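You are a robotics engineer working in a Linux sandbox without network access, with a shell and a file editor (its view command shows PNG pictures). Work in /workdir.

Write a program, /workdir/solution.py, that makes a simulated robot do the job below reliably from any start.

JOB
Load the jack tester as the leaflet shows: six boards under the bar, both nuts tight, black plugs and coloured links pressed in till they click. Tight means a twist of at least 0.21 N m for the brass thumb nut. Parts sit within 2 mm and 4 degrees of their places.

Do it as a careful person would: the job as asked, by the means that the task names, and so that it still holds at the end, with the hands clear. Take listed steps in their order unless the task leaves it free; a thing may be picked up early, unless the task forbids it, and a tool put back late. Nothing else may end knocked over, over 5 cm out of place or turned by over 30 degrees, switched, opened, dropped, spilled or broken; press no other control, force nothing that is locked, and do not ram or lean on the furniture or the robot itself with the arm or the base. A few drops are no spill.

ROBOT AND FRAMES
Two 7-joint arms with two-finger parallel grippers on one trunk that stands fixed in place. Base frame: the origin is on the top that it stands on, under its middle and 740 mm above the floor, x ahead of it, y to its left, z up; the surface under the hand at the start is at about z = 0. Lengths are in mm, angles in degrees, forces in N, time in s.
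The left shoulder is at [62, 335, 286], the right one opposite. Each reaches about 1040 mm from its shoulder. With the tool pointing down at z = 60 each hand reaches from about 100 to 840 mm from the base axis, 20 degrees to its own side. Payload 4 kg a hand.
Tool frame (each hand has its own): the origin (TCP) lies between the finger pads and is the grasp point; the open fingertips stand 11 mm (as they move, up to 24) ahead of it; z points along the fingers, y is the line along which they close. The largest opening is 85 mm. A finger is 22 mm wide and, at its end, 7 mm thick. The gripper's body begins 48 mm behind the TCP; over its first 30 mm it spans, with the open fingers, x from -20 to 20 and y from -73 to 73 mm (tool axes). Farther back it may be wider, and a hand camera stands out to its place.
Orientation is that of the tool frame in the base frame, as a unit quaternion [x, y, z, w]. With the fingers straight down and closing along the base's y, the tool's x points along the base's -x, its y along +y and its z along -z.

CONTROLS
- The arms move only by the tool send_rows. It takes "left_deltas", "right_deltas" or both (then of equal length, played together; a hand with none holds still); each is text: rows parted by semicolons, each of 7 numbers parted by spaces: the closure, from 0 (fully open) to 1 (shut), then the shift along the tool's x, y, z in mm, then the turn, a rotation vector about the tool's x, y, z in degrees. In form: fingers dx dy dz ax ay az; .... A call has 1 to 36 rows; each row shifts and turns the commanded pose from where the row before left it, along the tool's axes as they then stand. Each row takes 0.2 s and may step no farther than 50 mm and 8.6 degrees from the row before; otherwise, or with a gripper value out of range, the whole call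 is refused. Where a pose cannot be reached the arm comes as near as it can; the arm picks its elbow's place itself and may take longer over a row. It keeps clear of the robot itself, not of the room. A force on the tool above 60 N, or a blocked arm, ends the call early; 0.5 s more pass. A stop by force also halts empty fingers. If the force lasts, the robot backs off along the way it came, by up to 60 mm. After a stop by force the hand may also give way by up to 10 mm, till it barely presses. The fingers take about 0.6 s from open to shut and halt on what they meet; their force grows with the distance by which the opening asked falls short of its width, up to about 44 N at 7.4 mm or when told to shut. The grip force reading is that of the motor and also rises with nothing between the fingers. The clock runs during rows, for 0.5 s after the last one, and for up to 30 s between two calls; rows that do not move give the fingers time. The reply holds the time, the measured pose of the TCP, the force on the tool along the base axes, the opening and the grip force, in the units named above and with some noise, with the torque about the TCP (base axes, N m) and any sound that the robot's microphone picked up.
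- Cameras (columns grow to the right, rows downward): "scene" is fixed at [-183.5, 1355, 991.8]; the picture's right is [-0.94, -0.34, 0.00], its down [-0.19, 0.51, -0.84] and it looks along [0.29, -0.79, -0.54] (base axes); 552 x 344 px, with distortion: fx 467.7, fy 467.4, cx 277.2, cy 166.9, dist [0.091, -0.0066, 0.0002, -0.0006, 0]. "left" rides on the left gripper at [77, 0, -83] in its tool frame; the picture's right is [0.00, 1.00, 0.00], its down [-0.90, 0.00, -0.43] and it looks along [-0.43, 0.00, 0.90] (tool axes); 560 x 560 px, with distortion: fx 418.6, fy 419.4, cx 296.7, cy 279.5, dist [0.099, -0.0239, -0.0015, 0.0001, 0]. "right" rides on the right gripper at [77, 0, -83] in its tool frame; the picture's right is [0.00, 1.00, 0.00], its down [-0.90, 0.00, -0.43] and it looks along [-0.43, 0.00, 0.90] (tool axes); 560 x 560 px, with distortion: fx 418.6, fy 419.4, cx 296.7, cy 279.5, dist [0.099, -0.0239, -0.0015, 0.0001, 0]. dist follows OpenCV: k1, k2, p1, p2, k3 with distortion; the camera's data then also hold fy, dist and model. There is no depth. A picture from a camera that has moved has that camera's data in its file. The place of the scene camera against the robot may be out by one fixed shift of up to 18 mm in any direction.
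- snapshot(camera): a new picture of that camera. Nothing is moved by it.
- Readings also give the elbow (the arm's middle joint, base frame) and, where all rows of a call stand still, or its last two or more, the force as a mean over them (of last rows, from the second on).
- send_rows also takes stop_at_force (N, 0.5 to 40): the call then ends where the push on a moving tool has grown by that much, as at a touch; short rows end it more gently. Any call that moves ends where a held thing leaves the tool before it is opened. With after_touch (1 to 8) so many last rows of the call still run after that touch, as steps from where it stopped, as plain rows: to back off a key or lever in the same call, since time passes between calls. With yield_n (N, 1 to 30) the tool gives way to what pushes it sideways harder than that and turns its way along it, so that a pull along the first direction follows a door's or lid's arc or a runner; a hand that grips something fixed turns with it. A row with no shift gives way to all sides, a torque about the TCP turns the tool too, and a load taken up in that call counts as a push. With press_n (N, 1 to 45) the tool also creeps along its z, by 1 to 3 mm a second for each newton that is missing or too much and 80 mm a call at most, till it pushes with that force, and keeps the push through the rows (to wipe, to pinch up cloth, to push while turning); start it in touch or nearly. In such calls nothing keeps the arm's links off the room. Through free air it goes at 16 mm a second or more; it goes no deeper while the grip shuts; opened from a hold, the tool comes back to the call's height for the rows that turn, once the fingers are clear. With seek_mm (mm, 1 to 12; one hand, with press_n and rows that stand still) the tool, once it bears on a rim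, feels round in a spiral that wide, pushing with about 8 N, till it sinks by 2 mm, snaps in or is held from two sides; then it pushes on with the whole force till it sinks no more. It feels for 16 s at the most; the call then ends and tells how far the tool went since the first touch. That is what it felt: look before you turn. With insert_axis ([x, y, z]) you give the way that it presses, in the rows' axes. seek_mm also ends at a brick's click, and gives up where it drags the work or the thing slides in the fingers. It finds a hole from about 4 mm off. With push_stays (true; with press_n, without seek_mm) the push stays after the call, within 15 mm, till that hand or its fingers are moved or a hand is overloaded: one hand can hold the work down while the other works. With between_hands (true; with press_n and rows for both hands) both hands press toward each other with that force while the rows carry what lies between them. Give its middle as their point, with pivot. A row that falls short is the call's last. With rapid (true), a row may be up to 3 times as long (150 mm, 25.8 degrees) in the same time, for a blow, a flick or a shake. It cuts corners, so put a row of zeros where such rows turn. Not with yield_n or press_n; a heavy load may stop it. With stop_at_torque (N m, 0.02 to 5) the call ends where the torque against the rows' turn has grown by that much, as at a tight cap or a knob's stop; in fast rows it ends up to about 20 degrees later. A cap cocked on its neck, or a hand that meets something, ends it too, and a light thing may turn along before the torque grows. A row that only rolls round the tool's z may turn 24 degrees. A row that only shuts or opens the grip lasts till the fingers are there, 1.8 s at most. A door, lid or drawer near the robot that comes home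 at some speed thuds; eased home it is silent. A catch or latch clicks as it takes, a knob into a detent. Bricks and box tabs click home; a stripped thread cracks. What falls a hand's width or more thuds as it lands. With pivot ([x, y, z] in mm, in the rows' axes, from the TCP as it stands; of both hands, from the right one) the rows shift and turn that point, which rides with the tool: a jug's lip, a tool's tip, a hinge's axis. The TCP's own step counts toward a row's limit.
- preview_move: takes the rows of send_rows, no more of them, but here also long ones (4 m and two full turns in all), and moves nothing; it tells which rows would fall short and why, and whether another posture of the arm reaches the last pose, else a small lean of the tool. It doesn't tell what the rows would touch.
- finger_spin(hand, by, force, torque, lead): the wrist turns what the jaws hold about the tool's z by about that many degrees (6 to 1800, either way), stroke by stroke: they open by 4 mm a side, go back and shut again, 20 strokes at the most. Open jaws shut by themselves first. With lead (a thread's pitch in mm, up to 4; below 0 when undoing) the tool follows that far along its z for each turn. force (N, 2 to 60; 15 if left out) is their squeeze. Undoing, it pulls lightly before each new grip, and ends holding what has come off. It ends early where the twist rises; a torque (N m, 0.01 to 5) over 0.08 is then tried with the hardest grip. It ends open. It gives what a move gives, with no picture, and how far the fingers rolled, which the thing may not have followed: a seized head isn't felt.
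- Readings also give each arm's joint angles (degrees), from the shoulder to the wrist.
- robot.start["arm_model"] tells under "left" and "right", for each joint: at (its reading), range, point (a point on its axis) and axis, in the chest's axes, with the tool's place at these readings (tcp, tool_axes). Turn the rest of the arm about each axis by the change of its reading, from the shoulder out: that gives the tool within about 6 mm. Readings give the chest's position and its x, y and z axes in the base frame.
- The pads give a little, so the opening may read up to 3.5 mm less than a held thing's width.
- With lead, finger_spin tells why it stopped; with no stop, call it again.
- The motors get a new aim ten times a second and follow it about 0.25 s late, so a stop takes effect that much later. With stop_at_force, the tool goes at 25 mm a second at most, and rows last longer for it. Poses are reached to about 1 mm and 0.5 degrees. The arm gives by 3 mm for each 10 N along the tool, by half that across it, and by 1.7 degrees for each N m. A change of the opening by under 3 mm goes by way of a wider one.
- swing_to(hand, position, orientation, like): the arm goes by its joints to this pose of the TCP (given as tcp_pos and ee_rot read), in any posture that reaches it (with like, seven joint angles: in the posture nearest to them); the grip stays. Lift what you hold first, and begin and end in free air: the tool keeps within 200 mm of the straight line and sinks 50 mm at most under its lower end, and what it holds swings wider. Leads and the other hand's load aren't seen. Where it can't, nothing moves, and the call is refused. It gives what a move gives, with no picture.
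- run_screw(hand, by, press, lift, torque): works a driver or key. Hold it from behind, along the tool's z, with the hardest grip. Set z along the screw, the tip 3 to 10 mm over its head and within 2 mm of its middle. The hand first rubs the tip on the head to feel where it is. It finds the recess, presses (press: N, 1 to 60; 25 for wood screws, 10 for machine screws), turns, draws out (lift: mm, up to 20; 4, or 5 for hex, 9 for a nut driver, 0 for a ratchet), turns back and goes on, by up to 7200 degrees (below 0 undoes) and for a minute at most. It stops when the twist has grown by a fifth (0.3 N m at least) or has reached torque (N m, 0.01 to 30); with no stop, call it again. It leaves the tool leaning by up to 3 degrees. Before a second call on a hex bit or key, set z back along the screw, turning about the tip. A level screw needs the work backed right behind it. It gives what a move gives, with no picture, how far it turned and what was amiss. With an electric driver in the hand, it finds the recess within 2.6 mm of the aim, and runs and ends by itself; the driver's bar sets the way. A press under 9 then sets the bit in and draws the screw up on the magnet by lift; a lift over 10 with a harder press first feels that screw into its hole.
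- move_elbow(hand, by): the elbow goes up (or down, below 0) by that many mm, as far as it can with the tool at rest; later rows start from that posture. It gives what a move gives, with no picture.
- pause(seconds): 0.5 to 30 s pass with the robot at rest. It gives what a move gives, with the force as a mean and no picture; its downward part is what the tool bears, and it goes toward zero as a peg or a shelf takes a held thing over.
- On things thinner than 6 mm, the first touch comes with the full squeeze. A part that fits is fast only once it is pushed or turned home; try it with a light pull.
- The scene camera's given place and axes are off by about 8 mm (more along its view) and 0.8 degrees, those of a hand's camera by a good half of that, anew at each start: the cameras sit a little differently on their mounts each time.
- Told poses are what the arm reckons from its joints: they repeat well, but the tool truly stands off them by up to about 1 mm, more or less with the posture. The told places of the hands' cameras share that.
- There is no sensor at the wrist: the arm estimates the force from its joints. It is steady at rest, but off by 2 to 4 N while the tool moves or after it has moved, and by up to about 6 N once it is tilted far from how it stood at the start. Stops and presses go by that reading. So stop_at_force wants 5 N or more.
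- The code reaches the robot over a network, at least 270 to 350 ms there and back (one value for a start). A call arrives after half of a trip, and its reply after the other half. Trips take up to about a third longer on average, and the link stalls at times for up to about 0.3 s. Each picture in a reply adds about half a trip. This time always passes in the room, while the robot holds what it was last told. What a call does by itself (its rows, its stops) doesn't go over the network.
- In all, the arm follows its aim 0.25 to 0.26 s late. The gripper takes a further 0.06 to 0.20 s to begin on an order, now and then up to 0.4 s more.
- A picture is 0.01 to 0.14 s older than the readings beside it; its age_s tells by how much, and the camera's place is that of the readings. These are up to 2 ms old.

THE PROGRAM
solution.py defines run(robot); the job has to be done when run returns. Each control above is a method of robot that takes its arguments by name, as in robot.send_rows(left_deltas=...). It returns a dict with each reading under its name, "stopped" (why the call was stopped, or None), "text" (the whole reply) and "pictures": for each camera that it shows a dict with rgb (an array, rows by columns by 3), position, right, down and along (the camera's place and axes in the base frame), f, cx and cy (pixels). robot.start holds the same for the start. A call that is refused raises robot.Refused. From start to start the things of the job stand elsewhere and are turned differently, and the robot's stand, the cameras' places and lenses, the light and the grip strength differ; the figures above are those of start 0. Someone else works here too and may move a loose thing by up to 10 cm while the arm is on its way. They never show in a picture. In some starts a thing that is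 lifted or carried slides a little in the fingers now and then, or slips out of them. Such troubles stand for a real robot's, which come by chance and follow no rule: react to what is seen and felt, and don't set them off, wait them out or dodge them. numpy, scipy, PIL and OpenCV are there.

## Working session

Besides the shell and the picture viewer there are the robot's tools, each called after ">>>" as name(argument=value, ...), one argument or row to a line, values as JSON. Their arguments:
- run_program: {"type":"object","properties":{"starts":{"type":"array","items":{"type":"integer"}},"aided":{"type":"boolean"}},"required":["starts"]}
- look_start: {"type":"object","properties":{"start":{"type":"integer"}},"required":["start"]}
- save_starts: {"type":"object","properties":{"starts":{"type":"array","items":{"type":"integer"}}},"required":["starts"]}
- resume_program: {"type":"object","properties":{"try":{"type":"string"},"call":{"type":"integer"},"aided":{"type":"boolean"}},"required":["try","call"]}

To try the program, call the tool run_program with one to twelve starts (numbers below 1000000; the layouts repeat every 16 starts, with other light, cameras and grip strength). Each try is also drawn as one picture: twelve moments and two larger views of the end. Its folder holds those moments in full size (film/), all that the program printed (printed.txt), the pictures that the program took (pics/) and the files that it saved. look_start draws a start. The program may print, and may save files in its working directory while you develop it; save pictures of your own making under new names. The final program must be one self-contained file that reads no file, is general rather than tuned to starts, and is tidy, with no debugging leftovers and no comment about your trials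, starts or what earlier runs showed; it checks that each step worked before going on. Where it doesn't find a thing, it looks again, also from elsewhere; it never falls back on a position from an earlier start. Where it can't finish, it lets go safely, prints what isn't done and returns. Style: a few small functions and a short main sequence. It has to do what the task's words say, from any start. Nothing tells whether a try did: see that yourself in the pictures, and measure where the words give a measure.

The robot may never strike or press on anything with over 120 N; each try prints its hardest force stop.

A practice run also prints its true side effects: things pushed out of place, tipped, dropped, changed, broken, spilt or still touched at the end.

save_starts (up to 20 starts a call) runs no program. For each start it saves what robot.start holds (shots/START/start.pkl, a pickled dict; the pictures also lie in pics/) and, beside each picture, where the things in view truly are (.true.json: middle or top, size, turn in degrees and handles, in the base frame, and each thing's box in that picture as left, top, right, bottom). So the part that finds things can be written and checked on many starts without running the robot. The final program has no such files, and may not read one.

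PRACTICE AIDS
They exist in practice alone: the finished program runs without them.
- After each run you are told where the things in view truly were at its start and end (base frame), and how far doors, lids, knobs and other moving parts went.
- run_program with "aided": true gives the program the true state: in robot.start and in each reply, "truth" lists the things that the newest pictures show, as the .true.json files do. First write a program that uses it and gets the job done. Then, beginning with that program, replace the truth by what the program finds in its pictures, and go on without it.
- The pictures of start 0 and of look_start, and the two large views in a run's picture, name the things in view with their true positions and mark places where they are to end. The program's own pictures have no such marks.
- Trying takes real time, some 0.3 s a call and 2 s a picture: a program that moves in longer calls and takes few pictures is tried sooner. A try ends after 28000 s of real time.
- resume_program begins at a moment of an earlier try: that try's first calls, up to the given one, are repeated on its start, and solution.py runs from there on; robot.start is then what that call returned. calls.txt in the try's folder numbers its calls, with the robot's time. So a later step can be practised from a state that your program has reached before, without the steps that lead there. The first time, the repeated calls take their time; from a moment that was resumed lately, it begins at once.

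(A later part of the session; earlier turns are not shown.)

```bash
cd /workdir/dev/src; cat 10_geometry.py 20_models.py 30_arm.py
```

```text
"""Load the jack tester: six boards, the clamp bar, two thumb nuts, six test plugs, three links.

The hand cameras are calibrated on the tester. Parts are found by fitting their shapes to the
pictures, and every grip is planned against a model of the bench. Lengths are in mm, angles in
degrees, forces in N. A frame is a 4 x 4 matrix; most helpers also take stacks of frames.
"""
import re
from contextlib import suppress
from dataclasses import dataclass, field, replace
from functools import cached_property, lru_cache
from itertools import combinations, islice, product

import cv2
import numpy as np
from numpy.linalg import inv, norm
from scipy.sparse.csgraph import dijkstra
from scipy.spatial import ConvexHull
from scipy.spatial.transform import Rotation

X, Y, Z = np.eye(3)


class Setback(Exception):
    """A step did not work out."""


class NoWay(Setback):
    """An arm cannot get to where it should go."""


# ---------------------------------------------------------------- geometry

def frame(at=(0, 0, 0), turn=(0, 0, 0)):
    """The frame at a place, turned by a rotation vector."""
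    at, turn = np.broadcast_arrays(np.asarray(at, float), np.asarray(turn, float))
    T = np.tile(np.eye(4), at.shape[:-1] + (1, 1))
    axes = Rotation.from_rotvec(np.radians(turn).reshape(-1, 3)).as_matrix()
    T[..., :3, :3], T[..., :3, 3] = axes.reshape(at.shape + (3,)), at
    return T


def turned(axis, angle):
    return frame(turn=np.multiply.outer(angle, axis))


ROLLS, HALF_TURN = turned(Z, np.arange(0, 360, 15)), turned(Z, np.array([0, 180]))


def moved(T, shift=(0, 0, 0), turn=(0, 0, 0)):
    """T shifted, and turned about its own origin, along the outer axes."""
    return frame(T[..., :3, 3] + shift, turn) @ frame(-T[..., :3, 3]) @ T


def offset(A, B):
    """The shift and the turn that take A to B, as moved() wants them."""
    turn = Rotation.from_matrix(B[:3, :3] @ A[:3, :3].T).as_rotvec(degrees=True)
    return B[:3, 3] - A[:3, 3], turn


def combined(*stacks):
    """Every product of one frame from each stack."""
    result = np.eye(4)[None]
    for stack in stacks:
        result = (result[:, None] @ np.reshape(stack, (-1, 4, 4))).reshape(-1, 4, 4)
    return result


def carry(T, points):
    """Points given in the frame T, in outer coordinates."""
    return points @ np.swapaxes(T[..., :3, :3], -1, -2) + T[..., None, :3, 3]


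def unit(vector):
    return vector / np.maximum(norm(vector, axis=-1, keepdims=True), 1e-9)


def angle_between(a, b):
    return np.degrees(np.arccos(np.clip(np.sum(unit(a) * unit(b), -1), -1, 1)))


class Solid:
    """A convex body of one colour."""

    def __init__(self, points, colour=None, planes=None):
        self.points, self.colour = np.asarray(points, float), colour
        if planes is None:
            planes = np.unique(ConvexHull(self.points).equations.round(5), axis=0)
        self.planes = planes
        self.low, self.high = self.points.min(0), self.points.max(0)

    def at(self, T):
        return Solid(carry(T, self.points), self.colour, self.planes @ inv(T))

    def distance(self, points):
        return (points @ self.planes[:, :3].T + self.planes[:, 3]).max(-1)


def placed(solids, T):
    return [solid.at(T) for solid in solids]


def prism(corners, z, colour=None):
    return Solid([(x, y, height) for x, y in corners for height in z], colour)


def box(x, y, z, colour=None):
    return prism(product(x, y), z, colour)


def circle(x, y, radius, corners=20):
    angles = np.arange(corners) * 2 * np.pi / corners
    return np.c_[x + radius * np.cos(angles), y + radius * np.sin(angles)]


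def rounded_box(x, y, radius, z, colour=None):
    middles = product((x[0] + radius, x[1] - radius), (y[0] + radius, y[1] - radius))
    return prism(np.vstack([circle(*middle, radius, 12) for middle in middles]), z, colour)


def lathed(x, y, profile, colour=None):
    """An upright round body from (radius, height) pairs."""
    corners = 20 if max(profile)[0] > 3 else 12
    return Solid([(*p, z) for radius, z in profile for p in circle(x, y, radius, corners)], colour)


def post(x, y, radius, z, colour=None):
    return lathed(x, y, [(radius, height) for height in z], colour)


def capsule(a, b, radius):
    ball = 1.08 * radius * unit(np.array([p for p in product((-1, 0, 1), repeat=3) if any(p)]))
    return Solid(np.vstack([ball + a, ball + b]))


def lattice(x, y, z, step):
    """Points that cover the faces of a box."""
    ticks = [np.linspace(a, b, int(np.ceil(abs(b - a) / step)) + 1) for a, b in (x, y, z)]
    points = np.array(list(product(*ticks)))
    return points[((points == points[0]) | (points == points[-1])).any(1)]


def clearance(points, solids, radii=0.0, enough=20.0):
    """For each set of points (or balls) the gap to the nearest solid, at most `enough`."""
    flat = points.reshape(-1, 3)
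    radii = np.broadcast_to(radii, points.shape[:-1]).ravel()
    gaps = np.full(len(flat), float(enough))
    if len(flat):
        reach = radii + enough
        low, high = (flat - reach[:, None]).T.copy(), (flat + reach[:, None]).T.copy()
        least, most = low.min(1), high.max(1)
        for solid in solids:
            if (solid.low > most).any() or (solid.high < least).any():
                continue
            near = np.flatnonzero((low[2] < solid.high[2]) & (low[1] < solid.high[1]) & (high[1] > solid.low[1]))
            near = near[(low[0, near] < solid.high[0]) & (high[0, near] > solid.low[0])]
            gaps[near] = np.minimum(gaps[near], solid.distance(flat[near]) - radii[near])
    return gaps.reshape(points.shape[:-1]).min(-1)


def first_hits(eye, points, solids):
    """Where each ray from the eye enters each solid: 1 is at its point, inf is a miss."""
    planes = np.vstack([solid.planes for solid in solids]).astype(np.float32)
    starts = np.cumsum([0] + [len(solid.planes) for solid in solids[:-1]])
    rate = planes[:, :3] @ (points - eye).T.astype(np.float32)
    rate[rate == 0] = 1e-9
    cut = -(planes[:, :3] @ eye + planes[:, 3]).astype(np.float32)[:, None] / rate
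    ends = list(starts[1:]) + [len(planes)]
    entering, leaving = np.where(rate < 0, cut, 0), np.where(rate > 0, cut, np.inf)
    enter = np.array([entering[a:b].max(0) for a, b in zip(starts, ends)])
    leave = np.array([leaving[a:b].min(0) for a, b in zip(starts, ends)])
    return np.where(enter < leave, enter, np.inf).T


def hidden(eye, points, solids):
    """Which points lie behind a solid, seen from the eye."""
    if not len(points):
        return np.zeros(0, bool)
    middle, spread = (points.min(0) + points.max(0)) / 2, np.ptp(points, axis=0) / 2
    cuts = (np.array([(solid.low - spread, solid.high + spread) for solid in solids]) - eye) / (middle - eye + 1e-9)
    crossed = np.maximum(cuts.min(1).max(1), 0) < np.minimum(cuts.max(1).min(1), 1)
    near = [solid for solid, on_the_way in zip(solids, crossed) if on_the_way]
    return first_hits(eye, points, near or solids[:1]).min(1) < 1 - 3 / norm(points - eye, axis=1)


def directions(count):
    """Unit vectors spread evenly over the sphere."""
    z, angle = 1 - (2 * np.arange(count) + 1) / count, np.arange(count) * np.pi * (3 - 5 ** 0.5)
    return np.c_[np.sqrt(1 - z * z) * np.cos(angle), np.sqrt(1 - z * z) * np.sin(angle), z]


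def upright(up):
    """The least turn that takes a vector to the vertical."""
    return frame(turn=unit(np.cross(up, Z) + 1e-7 * X) * angle_between(up, Z)[..., None])
# ---------------------------------------------------------------- shapes of the parts and the station
# The tester's frame lies on the bench under its middle, with x toward the link sockets.

DECK, DECK_TINT = 36.0, (0.95, 1, 1.03)
JACK_X, JACK_YS, STUD_YS = -18.0, (100, 60, 20, -20, -60, -100), (142, -142)
SOCKET_X, SOCKET_YS = 45.0, {"blue": -90, "yellow": 0, "red": 90}
STUD_TOP, THREAD_PITCH = 64.0, 1.25
CASE, TRAY = box((-75, 75), (-160, 160), (0, DECK)), box((-94, 104), (-323, -198), (0, 17))
TRAY_HOLES = np.array(list(product((-65, -23, 17, 36), (-298.5, -258.5, -218.5), [17])))


def board_shape():
    corners = [(-6, -22), (15, -22), (15, 22), (-15, 22), (-15, -13)]
    return [prism(corners, (0.1, 1.5)), prism(corners, (1.5, 1.6), "white"), prism(corners, (0, 0.1), "white"),
            post(0, 8, 9, (1.6, 10), "black"),
            box((-13.3, -8), (3, 13), (1.6, 6.5), "black"),
            box((8, 13.3), (5, 11), (1.6, 5.5), "black"),
            lathed(0, 8, [(5.5, 10), (5.5, 18), (4.5, 18.8)], "pin")]


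def bar_shape():
    holes = [(x, 6.3) for x in JACK_YS] + [(x, 4.6) for x in STUD_YS]
    return [rounded_box((-156, 156), (-13, 13), 3, (-3.8, 3.8))] + [
        solid for side in (1, -1) for solid in
        [rounded_box((-156, 156), (-13, 13), 3, (3.8 * side, 4 * side), "steel")]
        + [post(x, 0, radius, (4 * side, 4.05 * side), "hole") for x, radius in holes]]


def nut_shape():
    return [post(0, 0, 13.8, (-2.5, 7.5), "brass"), post(0, 0, 8, (-7.5, -2.5), "brass")] + [
        post(0, 0, 4.15, (7.5 * side, 7.55 * side), "hole") for side in (1, -1)]


def plug_shape():
    return [lathed(0, 0, [(6.4, -3), (6.4, 19.6), (4.8, 21.3)], "black"),
            post(0, 0, 6.5, (-8, -3), "pin"),
            lathed(0, 0, [(0.7, -21.5), (1.75, -19.5), (1.75, -8)], "brass")]


def link_shape(colour):
    core, chamfers = rounded_box((-16.5, 16.5), (-6.5, 6.5), 4, (-3.6, 18.6)), rounded_box((-15.6, 15.6), (-5.6, 5.6), 3.1, (-4.5, 19.5))
    return [Solid(np.vstack([core.points, chamfers.points]), colour)] + [
        lathed(x, 0, [(1, -19.5), (1.7, -18), (1.7, -4.5)], "pin") for x in (-9.5, 9.5)]


def nest_shape():
    """The orange frame with its pockets, and the sockets: what the tester is located by."""
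    z = (DECK + 0.3, DECK + 2.3)
    ribs = [(-126.3, -115.4), (115.4, 126.3)] + [(y + 15.4, y + 24.6) for y in JACK_YS[1:]]
    solids = [box(x, (-126.3, 126.3), z, "orange") for x in ((-57.3, -48.4), (-3.6, 5.3))]
    solids += [box((-50, 0), y, z, "orange") for y in ribs]
    solids += [prism([(-50, y + 4.6), (-50, y + 17), (-37.6, y + 17)], z, "orange") for y in JACK_YS]
    return solids + [post(SOCKET_X, y + side, 7.5, (DECK + 1.6, DECK + 2), colour)
                     for colour, y in SOCKET_YS.items() for side in (-9.5, 9.5)]


def fixture_shapes():
    """The tester and the holders that are screwed down round it."""
    solids = [CASE, TRAY, box((-94, 104), (195, 320), (0, 6)), box((117, 163), (-147, 147), (0, 5)),
              box((-84, 84), (-546, -367), (0, 12))]
    solids += [box((123, 157), (y - 5, y + 5), (5, 17)) for y in (-121, 121)]
    solids += [post(77, y, 3.5, (17, 26)) for y in (-234, -286)]
    for y in STUD_YS:
        solids += [post(JACK_X, y, 9, (DECK, DECK + 10)), post(JACK_X, y, 4, (DECK + 10, STUD_TOP))]
    return solids


def easel(x, y):
    """The room taken by a leaflet that leans back from a foot line at x."""
    return Solid([(x + back, side, z) for side in y for back, z in ((-4, 0), (131, 274), (200, 274), (200, 0))])


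def neighbour_shapes():
    """The walls, and the other kits on both sides, all to be left alone."""
    solids = [post(x, y, 8, (12, top)) for x, top in ((55, 22), (0, 22), (-55, 38)) for y in (-392, -434, -476, -518)]
    return solids + [box((-4, 14), (-392, -366), (12, 24)), post(0, -518, 10, (12, 36)),
                     box((112, 178), (-664, -496), (0, 36)), box((-74, 26), (-782, -576), (0, 24)),
                     box((-90, 180), (-1050, -690), (0, 60)),
                     box((-200, 440), (630, 1500), (0, 170)), easel(150, (630, 1500)),
                     box((435, 600), (-1500, 1500), (0, 1500)), box((-900, 600), (-1500, -1290), (0, 1500))]


BENCH = box((-900, 1500), (-2000, 2000), (-50, 0))
MAST = [post(0, 0, 48, (0, 62)), box((-110, 64), (-28, 34), (55, 92)), capsule((0, 0, 90), (-150, 0, 760), 28)]
BEHIND = [box((-900, -330), (-2000, 2000), (0, 1500)),
          Solid([(x, y, z) for y in (-25, 25) for x, z in ((10, 0), (-330, 0), (-330, 1500))])]
# ---------------------------------------------------------------- the arms

OPEN = 85.0
CAMERA = frame((77, 0, -83), (0, -25.45, 0)) @ turned(Z, 90)
SWIVELS = np.repeat([0, -25, 25, -50, 50, -80, 80], 2)
FLIPS = np.tile([1, -1], len(SWIVELS) // 2)


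def tip_reach(gap):
    """How far the fingertips stand ahead of the TCP at an opening."""
    return np.sqrt(57.15 ** 2 - (gap / 2 - 6) ** 2) - 32.9


def closure(gap):
    return float(np.interp(gap, (0, 8.4, 17.2, 30, 42, 64.4, 85), (1, 0.9, 0.8, 0.65, 0.5, 0.25, 0)))


def finger_boxes(gap):
    """Pad, backing and knuckle of each finger as (x, y, z) ranges in the tool frame."""
    half, tip = gap / 2, tip_reach(gap)
    one = [((-11, 11), (half, half + 7), (tip - 38, tip)),
           ((-8, 8), (half + 7, half + 13.5), (tip - 38, tip - 4)),
           ((-19, 19), (half, half + 13), (tip - 52, tip - 38)),
           ((-14, 14), (half + 13, half + 31), (tip - 54, tip - 42))]
    return [(x, (side * y[0], side * y[1]), z) for side in (1, -1) for x, y, z in one]


def pad_shape():
    """The rubber pads of the open fingers."""
    corners = [(x * side, z) for side in (1, -1) for x, z in ((11, -26.8), (11, 9.6), (9.6, 11))]
    return [Solid([(x, side * y, z) for x, z in corners for y in (42.6, 44)], "black") for side in (1, -1)]


@lru_cache(maxsize=None)
def finger_solids(gap):
    half, tip = gap / 2, tip_reach(gap)
    linkage = [(half, tip - 45), (half + 32, tip - 45), (68, -70), (66, -92), (6, -92)]
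    return [box(*ranges) for ranges in finger_boxes(gap)] + [
        Solid([(x, side * y, z) for x in (-20, 20) for y, z in linkage]) for side in (1, -1)]


@lru_cache(maxsize=None)
def hand_balls(gap):
    """Middles and radii of balls that cover the gripper and its camera."""
    fingers = np.vstack([lattice(*ranges, step) for ranges, step in zip(finger_boxes(gap), 2 * (4.5, 6.5, 13, 13))])
    groups = [(fingers, 0),
              (lattice((-9, 9), (-56 - gap / 10, 56 + gap / 10), (-80, -59), 19), 13),
              (lattice((72, 91), (-7, 7), (-106, -91), 20), 13),
              (lattice((-48, -38), (-14, 14), (-110, -91), 20), 13),
              (lattice((50, 72), (-36, 36), (-156, -154), 24), 20),
              (np.outer((-118, -145, -175), Z), 43)]
    return (np.vstack([points for points, _ in groups]),
            np.concatenate([np.full(len(points), float(radius)) for points, radius in groups]))


def hand_clearance(tools, gap, solids, enough=20.0):
    points, radii = hand_balls(round(gap))
    return clearance(carry(tools, points), solids, radii, enough)


def plane_turn(angle, i, j):
    """Rotation matrices that turn axis i toward axis j by angles in radians."""
    R = np.tile(np.eye(3), np.shape(angle) + (1, 1))
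    R[..., i, i] = R[..., j, j] = np.cos(angle)
    R[..., j, i] = np.sin(angle)
    R[..., i, j] = -R[..., j, i]
    return R


def roll_and_bend(roll, bend):
    return plane_turn(roll, 0, 1) @ plane_turn(bend, 2, 0)


class Chain:
    """Kinematics of one arm, whose joints roll and bend in turn."""
    RADII = np.array([52, 52, 52, 55, 48, 46, 46, 48, 45, 44])

    def __init__(self, model, chest):
        points = np.array(model["point"] + [model["tcp"]]) + chest
        axes, tool = unit(np.array(model["axis"])), np.array(model["tool_axes"]).T
        for n, reading in enumerate(model["at"]):
            back = turned(axes[n], -reading)[:3, :3]
            points[n + 1:] = (points[n + 1:] - points[n]) @ back.T + points[n]
            axes[n + 1:], tool = axes[n + 1:] @ back.T, back @ tool
        self.signs, self.limits, self.tool_axes = np.sign(axes.sum(1)), np.array(model["range"]), tool.round()
        self.shoulder = np.r_[points[0, :2], points[1, 2]]
        self.upper = np.array([0, points[2, 1] - points[0, 1], points[3, 2] - points[1, 2]])
        self.fore = np.array([0, points[5, 1] - points[2, 1], points[5, 2] - points[3, 2]])
        self.hand = points[7, 2] - points[5, 2]

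    def forward(self, joints):
        """The tool frame, the elbow and the wrist."""
        t = np.moveaxis(np.radians(joints * self.signs), -1, 0)
        upper = roll_and_bend(t[0], t[1])
        fore = upper @ roll_and_bend(t[2], t[3])
        elbow = self.shoulder + upper @ self.upper
        wrist = elbow + fore @ self.fore
        tool = np.tile(np.eye(4), t.shape[1:] + (1, 1))
        tool[..., :3, :3] = fore @ roll_and_bend(t[4], t[5]) @ plane_turn(t[6], 0, 1) @ self.tool_axes
        tool[..., :3, 3] = wrist + tool[..., :3, 2] * self.hand
        return tool, elbow, wrist

    def inverse(self, tool, swivel=SWIVELS, flip=FLIPS):
        """Joint angles for each swivel of the upper arm and flip of the wrist; NaN out of reach."""
        tool = tool[..., None, :, :]
        w = tool[..., :3, 3] - tool[..., :3, 2] * self.hand - self.shoulder
        (_, ay, az), (_, by, bz) = self.upper, self.fore
        t3 = np.radians(swivel) * self.signs[2]
        cos3, sin3 = np.cos(t3), np.sin(t3)
        rest = (np.sum(w * w, -1) - self.upper @ self.upper - self.fore @ self.fore) / 2 - ay * by * cos3
        with np.errstate(invalid="ignore"):
            t4 = np.arctan2(ay * sin3, az) + np.arccos(rest / (bz * np.hypot(az, ay * sin3)))
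            vx, vy = bz * np.sin(t4) * cos3 - by * sin3, ay + by * cos3 + bz * np.sin(t4) * sin3
            out = np.sqrt(w[..., 0] ** 2 + w[..., 1] ** 2 - vy ** 2)
        t2 = np.arctan2(out, w[..., 2]) - np.arctan2(vx, az + bz * np.cos(t4))
        t1 = np.arctan2(w[..., 1], w[..., 0]) - np.arctan2(vy, out)
        t3 = np.broadcast_to(t3, t4.shape)
        M = np.swapaxes(roll_and_bend(t1, t2) @ roll_and_bend(t3, t4), -1, -2) @ tool[..., :3, :3] @ self.tool_axes.T
        t5 = np.arctan2(flip * M[..., 1, 2], flip * M[..., 0, 2])
        t6 = flip * np.arccos(np.clip(M[..., 2, 2], -1, 1))
        t7 = np.arctan2(flip * M[..., 2, 1], -flip * M[..., 2, 0])
        return (np.degrees(np.stack([t1, t2, t3, t4, t5, t6, t7], -1)) * self.signs + 180) % 360 - 180

    def like(self, joints, tool):
        """Joint angles for another tool frame in the same kind of posture."""
        flip = 1 if joints[5] * self.signs[5] >= 0 else -1
        return self.inverse(tool, joints[2:3], np.array([flip]))[..., 0, :]

    def strain(self, joints):
        """A cost for awkward postures, infinite beyond the joints' ranges."""
        room = np.nan_to_num(np.minimum(joints - self.limits[:, 0], self.limits[:, 1] - joints), nan=-1)
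        cost = np.maximum(0, 1 - room / (15, 15, 15, 6, 20, 12, 20)).sum(-1) * 2 + np.abs(joints[..., 2]) / 60
        cost += np.clip(1 - joints[..., 5] * self.signs[5] / 15, 0, 1) + np.maximum(0, 3 - joints[..., 3] / 12)
        return np.where(room.min(-1) > 1, cost, np.inf)

    def stroke_strain(self, start, end):
        """Postures at the start of a short straight stroke, and the cost of making it in each."""
        first, last = self.inverse(start), self.inverse(end)
        jump = np.nan_to_num(np.abs(first - last).max(-1))
        cost = np.maximum(self.strain(first), self.strain(last)) + jump / 60
        return first, np.where(jump < 70, cost, np.inf)

    def balls(self, joints):
        """Middles of balls, with RADII, that cover the arm from mid upper arm to the gripper."""
        tool, elbow, wrist = self.forward(joints)
        middles = [self.shoulder + (elbow - self.shoulder) * k for k in (0.4, 0.6, 0.8, 1)]
        middles += [elbow + (wrist - elbow) * k for k in (0.25, 0.5, 0.75, 1)]
        return np.stack(middles + [wrist + tool[..., :3, 2] * k for k in (50, 100)], -2)


def rows_along(path, fingers):
    """Rows that lead from each frame of a path to the next."""
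    steps = inv(path[:-1]) @ path[1:]
    turns = Rotation.from_matrix(steps[:, :3, :3]).as_rotvec(degrees=True)
    return np.c_[np.full(len(steps), fingers), steps[:, :3, 3], turns]


def straight(start, end, step):
    shift, turn = offset(start, end)
    count = int(max(norm(shift) / step, norm(turn) / 8.4)) + 1
    share = np.linspace(0, 1, count + 1)[:, None]
    return moved(start, share * shift, share * turn)


class Arm:
    """One arm with its gripper and camera."""

    def __init__(self, robot, side, readings):
        self.robot, self.side, self.readings = robot, side, readings
        self.chain = Chain(robot.start["arm_model"][side], robot.start["chest position"])
        x, y, z = self.chain.shoulder
        self.column = [post(x, y, 48, (0, 170)), box((x - 58, x), (y - 25, y + 25), (0, 100)),
                       capsule((x, y, 220), (x, y, z), 66)]
        self.parked = np.array([np.sign(y) * 80, -3, 0, 112, 0, 71, 0]) * self.chain.signs
        self.mount, self.correction, self.gains = CAMERA, np.eye(4), np.float32((0.97, 1, 0.92))
        self.fingers = 0.0
        self.load, self.sounds, self.trail = None, [], []

    def read(self, name):
        return np.array(self.readings[f"{self.side}_{name}"], float)

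    @property
    def tool(self):
        return self.correction @ self.told

    @property
    def told(self):
        return frame(self.read("tcp_pos"), Rotation.from_quat(self.read("ee_rot")).as_rotvec(degrees=True))

    @property
    def joints(self):
        return self.read("joint angles")

    @property
    def gap(self):
        return float(np.clip(self.read("finger_gap"), 0, OPEN))

    def solids(self, joints):
        tool, elbow, wrist = self.chain.forward(joints)
        return [capsule(self.chain.shoulder, elbow, 58), capsule(elbow, wrist, 56),
                capsule(wrist, tool[:3, 3] - 100 * tool[:3, 2], 48),
                box((-58, 102), (-48, 48), (-170, -80)).at(tool), box((-21, 21), (-75, 75), (-95, 25)).at(tool)]

    def silhouette(self):
        return self.solids(self.joints)[:-1] + placed(finger_solids(round(self.gap)), self.tool)

    def call(self, control, **arguments):
        try:
            reply = getattr(self.robot, control)(**arguments)
        except self.robot.Refused as refusal:
            raise NoWay(f"{control} was refused: {refusal}") from refusal
        self.readings.update(reply)
        self.sounds += [reply["heard"]] if reply.get("heard") else []
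        if self.load:
            part, width = self.load.part, self.load.hold.width
            part.pose = self.tool @ self.load.in_hand
            if self.gap < min(width - 4, 9):
                self.load = None
                raise Setback(f"the {part.kind.name} slipped out of the fingers")
        return reply

    def play(self, rows, **options):
        for first in range(0, len(rows), 36):
            text = "; ".join(" ".join(f"{value:.4f}" for value in row) for row in rows[first:first + 36])
            reply = self.call("send_rows", **{f"{self.side}_deltas": text}, **options)
            if reply["stopped"]:
                break
        return reply

    def still(self, count):
        return np.tile([self.fingers, 0, 0, 0, 0, 0, 0], (count, 1))

    def glide(self, *goals, step=30.0, settle=1, **options):
        """Go straight from frame to frame."""
        starts = (self.tool,) + goals[:-1]
        rows = [rows_along(straight(a, b, step), self.fingers) for a, b in zip(starts, goals)]
        return self.play(np.vstack(rows + [self.still(settle)]), **options)

    def shift(self, by, **options):
        return self.glide(moved(self.tool, by), **options)

    def press(self, way, force, rows, **options):
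        return self.play(self.still(rows), press_n=force, insert_axis=(way @ self.tool[:3, :3]).tolist(), **options)

    def line_up(self, goal):
        """Come as near to a frame close by as the play in the joints allows."""
        for gain in (1, 0.7, 0.6, 0.5, 0.5):
            shift, turn = offset(self.tool, goal)
            if norm(shift * (1, 1, 0.4)) < 0.35 and norm(turn) < 0.4:
                break
            self.glide(moved(self.tool, gain * shift, gain * turn), step=12, settle=2)

    def set_gap(self, gap):
        self.fingers = closure(gap)
        return self.play(self.still(1))

    def is_at(self, tool, within=6.0):
        shift, turn = offset(self.tool, tool)
        return norm(shift) < within and norm(turn) < 2.5

    def swing(self, start, goal):
        """Go from one posture to another with all joints turning evenly, in halves if it cannot be done at once."""
        change, tool, reply = np.abs(goal - start), self.chain.forward(goal)[0], None
        if change[:6].max() < 15 and change[6] < 60:
            reply = self.glide(tool, step=20)
        elif change[0] < 70 and change[:6].max() < 110:
            with suppress(NoWay):
                reply = self.call("swing_to", hand=self.side, position=tool[:3, 3].tolist(), like=goal.tolist(),
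                                  orientation=Rotation.from_matrix(tool[:3, :3]).as_quat().tolist())
        if reply is None:
            self.swing(start, (start + goal) / 2)
            self.swing((start + goal) / 2, goal)
        elif reply["stopped"] or not self.is_at(tool):
            raise Setback(f"the {self.side} arm did not arrive: {reply['stopped']}")
```

```bash
cd /workdir/dev/src; cat 40_view.py 45_fit.py
```

```text
# ---------------------------------------------------------------- pictures

ANY = (-9, 9)
PALETTE = {  # the mix of red, green and blue that it stands out by; ranges of redness, blueness and brightness
    "white": ((1.8, 0, 0), (-0.12, 0.1), (-0.15, 0.1), (0.25, 9)),
    "paper": ((1, 0, 0), (-0.02, 0.15), (-0.25, -0.07), (-0.4, 9)),
    "steel": ((1, 0, 0), (-0.15, 0.1), (-0.15, 0.1), (-0.3, 9)),
    "pin": ((1, 0, 0), (-0.25, 0.3), (-0.9, 0.1), (-0.9, 9)),
    "black": ((0, -0.5, -0.5), (-0.15, 0.2), (-0.2, 0.2), (-9, -0.35)),
    "hole": ((-1, 0, 0), ANY, ANY, (-9, 0)),
    "brass": ((1, 0, -1), (-0.1, 0.35), (-1.1, -0.2), ANY),
    "yellow": ((1, 0, -1), (-0.1, 0.25), (-9, -0.2), ANY),
    "orange": ((0, 0, -1), (0.15, 0.9), (-9, -0.15), ANY),
    "red": ((1, -1, 0), (0.4, 9), (-0.2, 0.15), ANY),
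    "blue": ((0, -1.5, 1.5), ANY, (0.28, 9), ANY)}
COLOURS = list(PALETTE)
CHANNELS = np.array([entry[0] for entry in PALETTE.values()], np.float32)
RANGES = np.array([entry[1:] for entry in PALETTE.values()], np.float32)


def ramp(value, low, high):
    return np.clip((value - low) / (high - low), 0, 1)


class View:
    """A hand camera's picture, with where it was taken from."""

    def __init__(self, picture, tool, arm, gap, blockers):
        self.rgb, self.arm = cv2.GaussianBlur(picture["rgb"], (0, 0), 0.6), arm
        self.brightness = float(np.percentile(self.rgb[::4, ::4, 1], 55))
        self.matrix = np.array([[picture["f"], 0, picture["cx"]],
                                [0, picture.get("fy", picture["f"]), picture["cy"]], [0, 0, 1]])
        self.lens = np.array(picture.get("dist", np.zeros(5)), float)
        axes = np.array([picture["right"], picture["down"], picture["along"]]).T
        self.told = frame(tool[:3, 3], Rotation.from_matrix(axes @ CAMERA[:3, :3].T).as_rotvec(degrees=True))
        self.blockers = blockers + placed(finger_solids(round(gap)), self.tool)

    @property
    def tool(self):
        return self.arm.correction @ self.told

    @property
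    def camera(self):
        return self.tool @ self.arm.mount

    @property
    def eye(self):
        return self.camera[:3, 3]

    def project(self, points, pose=np.eye(4)):
        """The pixels of points that are given in the frame `pose`."""
        x, y, depth = np.moveaxis(carry((inv(self.camera) @ pose).astype(points.dtype), points), -1, 0)
        x, y = x / np.maximum(depth, 5), y / np.maximum(depth, 5)
        k1, k2, p1, p2, k3 = self.lens.tolist()
        (fx, _, cx), (_, fy, cy), _ = self.matrix.tolist()
        r2 = np.minimum(x * x + y * y, 1.3)
        swell = 1 + r2 * (k1 + r2 * (k2 + r2 * k3)) + 2 * (p1 * y + p2 * x)
        return np.stack([(x * swell + p2 * r2) * fx + cx, (y * swell + p1 * r2) * fy + cy], -1)

    def on_level(self, pixels, height):
        """The points at a height that these pixels show."""
        flat = cv2.undistortPoints(np.reshape(pixels, (-1, 1, 2)).astype(float), self.matrix, self.lens)[:, 0]
        return self.slid(carry(self.camera, np.c_[flat, np.ones(len(flat))]), height)

    def slid(self, points, height):
        """Points moved along their lines of sight to a height."""
        eye = self.eye
        return eye + (points - eye) * ((height - eye[2]) / np.minimum(points[..., 2] - eye[2], -0.02))[..., None]

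    def shows(self, points, cover=()):
        """Which points are in the picture and not behind anything."""
        pixels = self.project(points)
        framed = ((pixels >= 3) & (pixels < np.array(self.rgb.shape[1::-1]) - 3)).all(-1)
        return framed & ~hidden(self.eye, points, self.blockers + list(cover))

    def scale(self, point):
        """Pixels per mm at a point."""
        camera = self.camera
        return self.matrix[0, 0] / max((point - camera[:3, 3]) @ camera[:3, 2], 20)

    def merit(self, point):
        """How well the picture can show a point: near is good, and from straight above there is glare."""
        return self.scale(point) * (0.5 + ramp(angle_between(self.eye - point, Z), 10, 25))

    def sample(self, pixels):
        """The colours at these pixels, without the camera's cast."""
        flat = pixels.reshape(-1, pixels.shape[-2], 2).astype(np.float32)
        values = cv2.remap(self.rgb, flat, None, cv2.INTER_LINEAR, borderValue=(0, 255, 0))
        return values.reshape(pixels.shape[:-1] + (3,)) * self.arm.gains

    def likeness(self, samples, colours):
        """How well samples fit colours of the palette, from 0 to 1."""
        red, green, blue = np.moveaxis(np.log(samples + 6), -1, 0)
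        traits = red - green, blue - green, green - float(np.log(self.brightness + 6))
        off = np.float32(0)
        for n, (trait, soft) in enumerate(zip(traits, (0.15, 0.13, 0.45))):
            off = np.maximum(off, np.maximum(RANGES[:, n, 0][colours] - trait, trait - RANGES[:, n, 1][colours]) / soft)
        return 1 - np.minimum(off, 1)
# ---------------------------------------------------------------- fitting shapes to pictures

def rim(solid, eye, spacing):
    """Points on the outline of one solid as the eye sees it, and the outward normals there."""
    rays = solid.points - eye
    ahead = unit(rays.mean(0))
    across = np.linalg.svd(ahead[None])[2][1:]
    loop = cv2.convexHull((rays @ across.T / (rays @ ahead)[:, None]).astype(np.float32), returnPoints=False)[:, 0]
    corners, sides = rays[loop], rays[np.roll(loop, -1)] - rays[loop]
    normals = np.cross(sides, unit(corners + sides / 2))
    run = np.r_[0, np.cumsum(norm(normals, axis=1))]
    count = max(6, round(run[-1] / spacing))
    share, n = np.modf(np.interp((np.arange(count) + 0.5) * run[-1] / count, run, np.arange(len(run))))
    n = n.astype(int)
    return eye + corners[n] + share[:, None] * sides[n], unit(normals[n]) * -np.sign(normals[n] @ ahead)[:, None]


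def outline(solids, eye, spacing, margin=0.6):
    """Points, outward normals and inner colours of the colour borders that the eye sees on a body."""
    rims = {n: rim(solid, eye, spacing) for n, solid in enumerate(solids) if solid.colour}
    points, normals = (np.vstack(arrays) for arrays in zip(*rims.values()))
    owners = np.repeat(list(rims), [len(points) for points, _ in rims.values()])
    hits = first_hits(eye, np.vstack([points + step * normals for step in (-margin, 0.05, margin)]), solids)
    inner, beside, outer = np.where(np.isfinite(hits.min(1)), hits.argmin(1), -1).reshape(3, -1)
    colours = np.array([COLOURS.index(solid.colour) if solid.colour else -1 for solid in solids] + [-1])
    keep = (inner == owners) & (colours[beside] != colours[owners]) & (colours[outer] != colours[owners])
    return points[keep], normals[keep], colours[owners[keep]]


def spacing_for(solids):
    return 0.5 + norm(solids[0].high - solids[0].low) / 60


def seen_outline(view, solids, pose, cover):
    """The part of a body's outline that the picture shows, and its share of the whole."""
    points, normals, colours = outline(solids, carry(inv(pose), view.eye[None])[0], spacing_for(solids))
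    keep = view.shows(carry(pose, np.vstack([points + normals, points - normals])), cover).reshape(2, -1).all(0)
    return points[keep], normals[keep], colours[keep], keep.sum() / max(len(keep), 1)


def find_edges(view, points, normals, colours, reach):
    """How far along each normal the picture shows that colour's border, and how clearly (0 to 1)."""
    pixels = view.project(points)
    across = view.project(points + normals) - pixels
    scale = norm(across, axis=1)
    steps = np.arange(-2 * reach - 3, 2 * reach + 4) / 2
    profile = view.sample(pixels[:, None] + steps[:, None] * unit(across)[:, None])
    signal = np.einsum("nsc,nc->ns", profile, CHANNELS[colours])
    drop, steps = signal[:, :-4] - signal[:, 4:], steps[3:-3]
    drop = np.where(colours[:, None] == COLOURS.index("pin"), np.abs(drop), drop)  # metal may look light or dark
    before, here, after = drop[:, :-2], drop[:, 1:-1], drop[:, 2:]
    strength = here / (profile[:, 3:-3].mean(-1) + 15) * ((here >= before) & (here > after))
    pick = np.arange(len(points)), (np.sqrt(np.maximum(strength - 0.05, 0)) * np.exp(-0.7 * (steps / reach) ** 2)).argmax(1)
    fine = 0.25 * (after - before)[pick] / np.maximum((2 * here - before - after)[pick], 1e-6)
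    return (steps[pick[1]] + fine.clip(-0.25, 0.25)), scale, ramp(strength[pick], 0.05, 0.2)


def levers(points, normals, origin):
    """How far points move along their normals for each mm of shift and each degree of turn about the origin."""
    return np.c_[normals, np.radians(np.cross(points - origin, normals))]


def edge_equations(view, border, pose, reach):
    """Weighted points, normals and misses of an outline against the picture."""
    points, normals = carry(pose, border[0]), border[1] @ pose[:3, :3].T
    miss, scale, clarity = find_edges(view, points, normals, border[2], reach)
    weight = np.sqrt(clarity / (1 + (miss / (0.25 * reach)) ** 2))
    return points, normals * (scale * weight)[:, None], miss * weight


def calibrate(arm, views, tester):
    """Fit the camera's mount to the nest and the open fingers; returns where this arm finds the tester."""
    nest, pads, start = nest_shape(), pad_shape(), tester
    for reach in (30, 30, 20, 12, 8, 6, 5, 5, 3, 3, 2, 2):
        slack = np.array([30, 30, 0.01 if reach > 3 else 1, 0.03, 0.03, 5, 4, 4, 6, 0.4, 0.4, 0.4])
        rows = [np.diag(1 / slack)]
        misses = [np.concatenate(offset(tester, start) + offset(np.eye(4), inv(arm.mount) @ CAMERA)) / slack]
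        for view, on_bench in product(views, (1, 0) if reach < 6 else (1,)):
            border = seen_outline(view, nest, tester, []) if on_bench else outline(pads, arm.mount[:3, 3], 1)
            points, normals, miss = edge_equations(view, border, tester if on_bench else view.tool, reach)
            local = carry(inv(view.camera), points), normals @ view.camera[:3, :3]
            trust = 0.25 if on_bench else 1
            rows.append(trust * np.c_[on_bench * levers(points, normals, tester[:3, 3]), -levers(*local, 0)])
            misses.append(trust * miss)
        step = np.linalg.lstsq(np.vstack(rows), np.concatenate(misses), rcond=None)[0]
        tester, arm.mount = moved(tester, step[:3], step[3:6]), arm.mount @ frame(step[6:9], step[9:])
    spots = carry(tester, lattice((15, 30), (-100, 100), (DECK, DECK), 5))
    deck = np.vstack([view.sample(view.project(spots))[view.shows(spots)] for view in views])
    deck = deck[deck[:, 1] <= np.median(deck[:, 1])]
    arm.gains = (arm.gains * DECK_TINT / np.median(deck / deck[:, 1:2], 0)).astype(np.float32)
    return tester


def fit(solids, pose, views, cover, slack=(20, 20, 5, 15, 15, 30), axes=np.eye(3), reach=3.0):
    """Move a body onto its edges in the pictures. Slack is how far it may shift and turn about these axes."""
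    start, stiffness = pose, np.kron(np.eye(2), axes.T) / np.array(slack)[:, None]
    scales = [view.scale(pose[:3, 3]) for view in views]
    for n, span in enumerate((reach, reach, reach / 2, 1, 0.7)):
        if n % 2 == 0:
            borders = [seen_outline(view, solids, pose, cover) for view in views]
        rows, misses = [stiffness], [stiffness @ np.concatenate(offset(pose, start))]
        for view, scale, border in zip(views, scales, borders):
            if len(border[0]):
                points, normals, miss = edge_equations(view, border, pose, max(2, round(span * scale)))
                rows.append(0.5 * min(scales) / scale * levers(points, normals, pose[:3, 3]))
                misses.append(0.5 * min(scales) / scale * miss)
        step = np.linalg.lstsq(np.vstack(rows), np.concatenate(misses), rcond=None)[0]
        pose = moved(pose, step[:3], step[3:])
    return pose


def agreement(solids, pose, view, cover):
    """How many mm of a body's outline the picture bears out, how many are in sight, and what share of all that is."""
    points, normals, colours, visible = seen_outline(view, solids, pose, cover)
    if not len(points):
        return 0.0, 0.0, 0.0
    points, normals = carry(pose, points), normals @ pose[:3, :3].T
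    miss, scale, clarity = find_edges(view, points, normals, colours, max(2, round(view.scale(pose[:3, 3]))))
    close = ramp(np.abs(miss) / np.maximum(1, 0.5 * scale), 2, 0.6)
    like = view.likeness(view.sample(view.project(points - 1.3 * normals)), colours)
    return np.sum(clarity * close * like) * spacing_for(solids), len(points) * spacing_for(solids), visible
```

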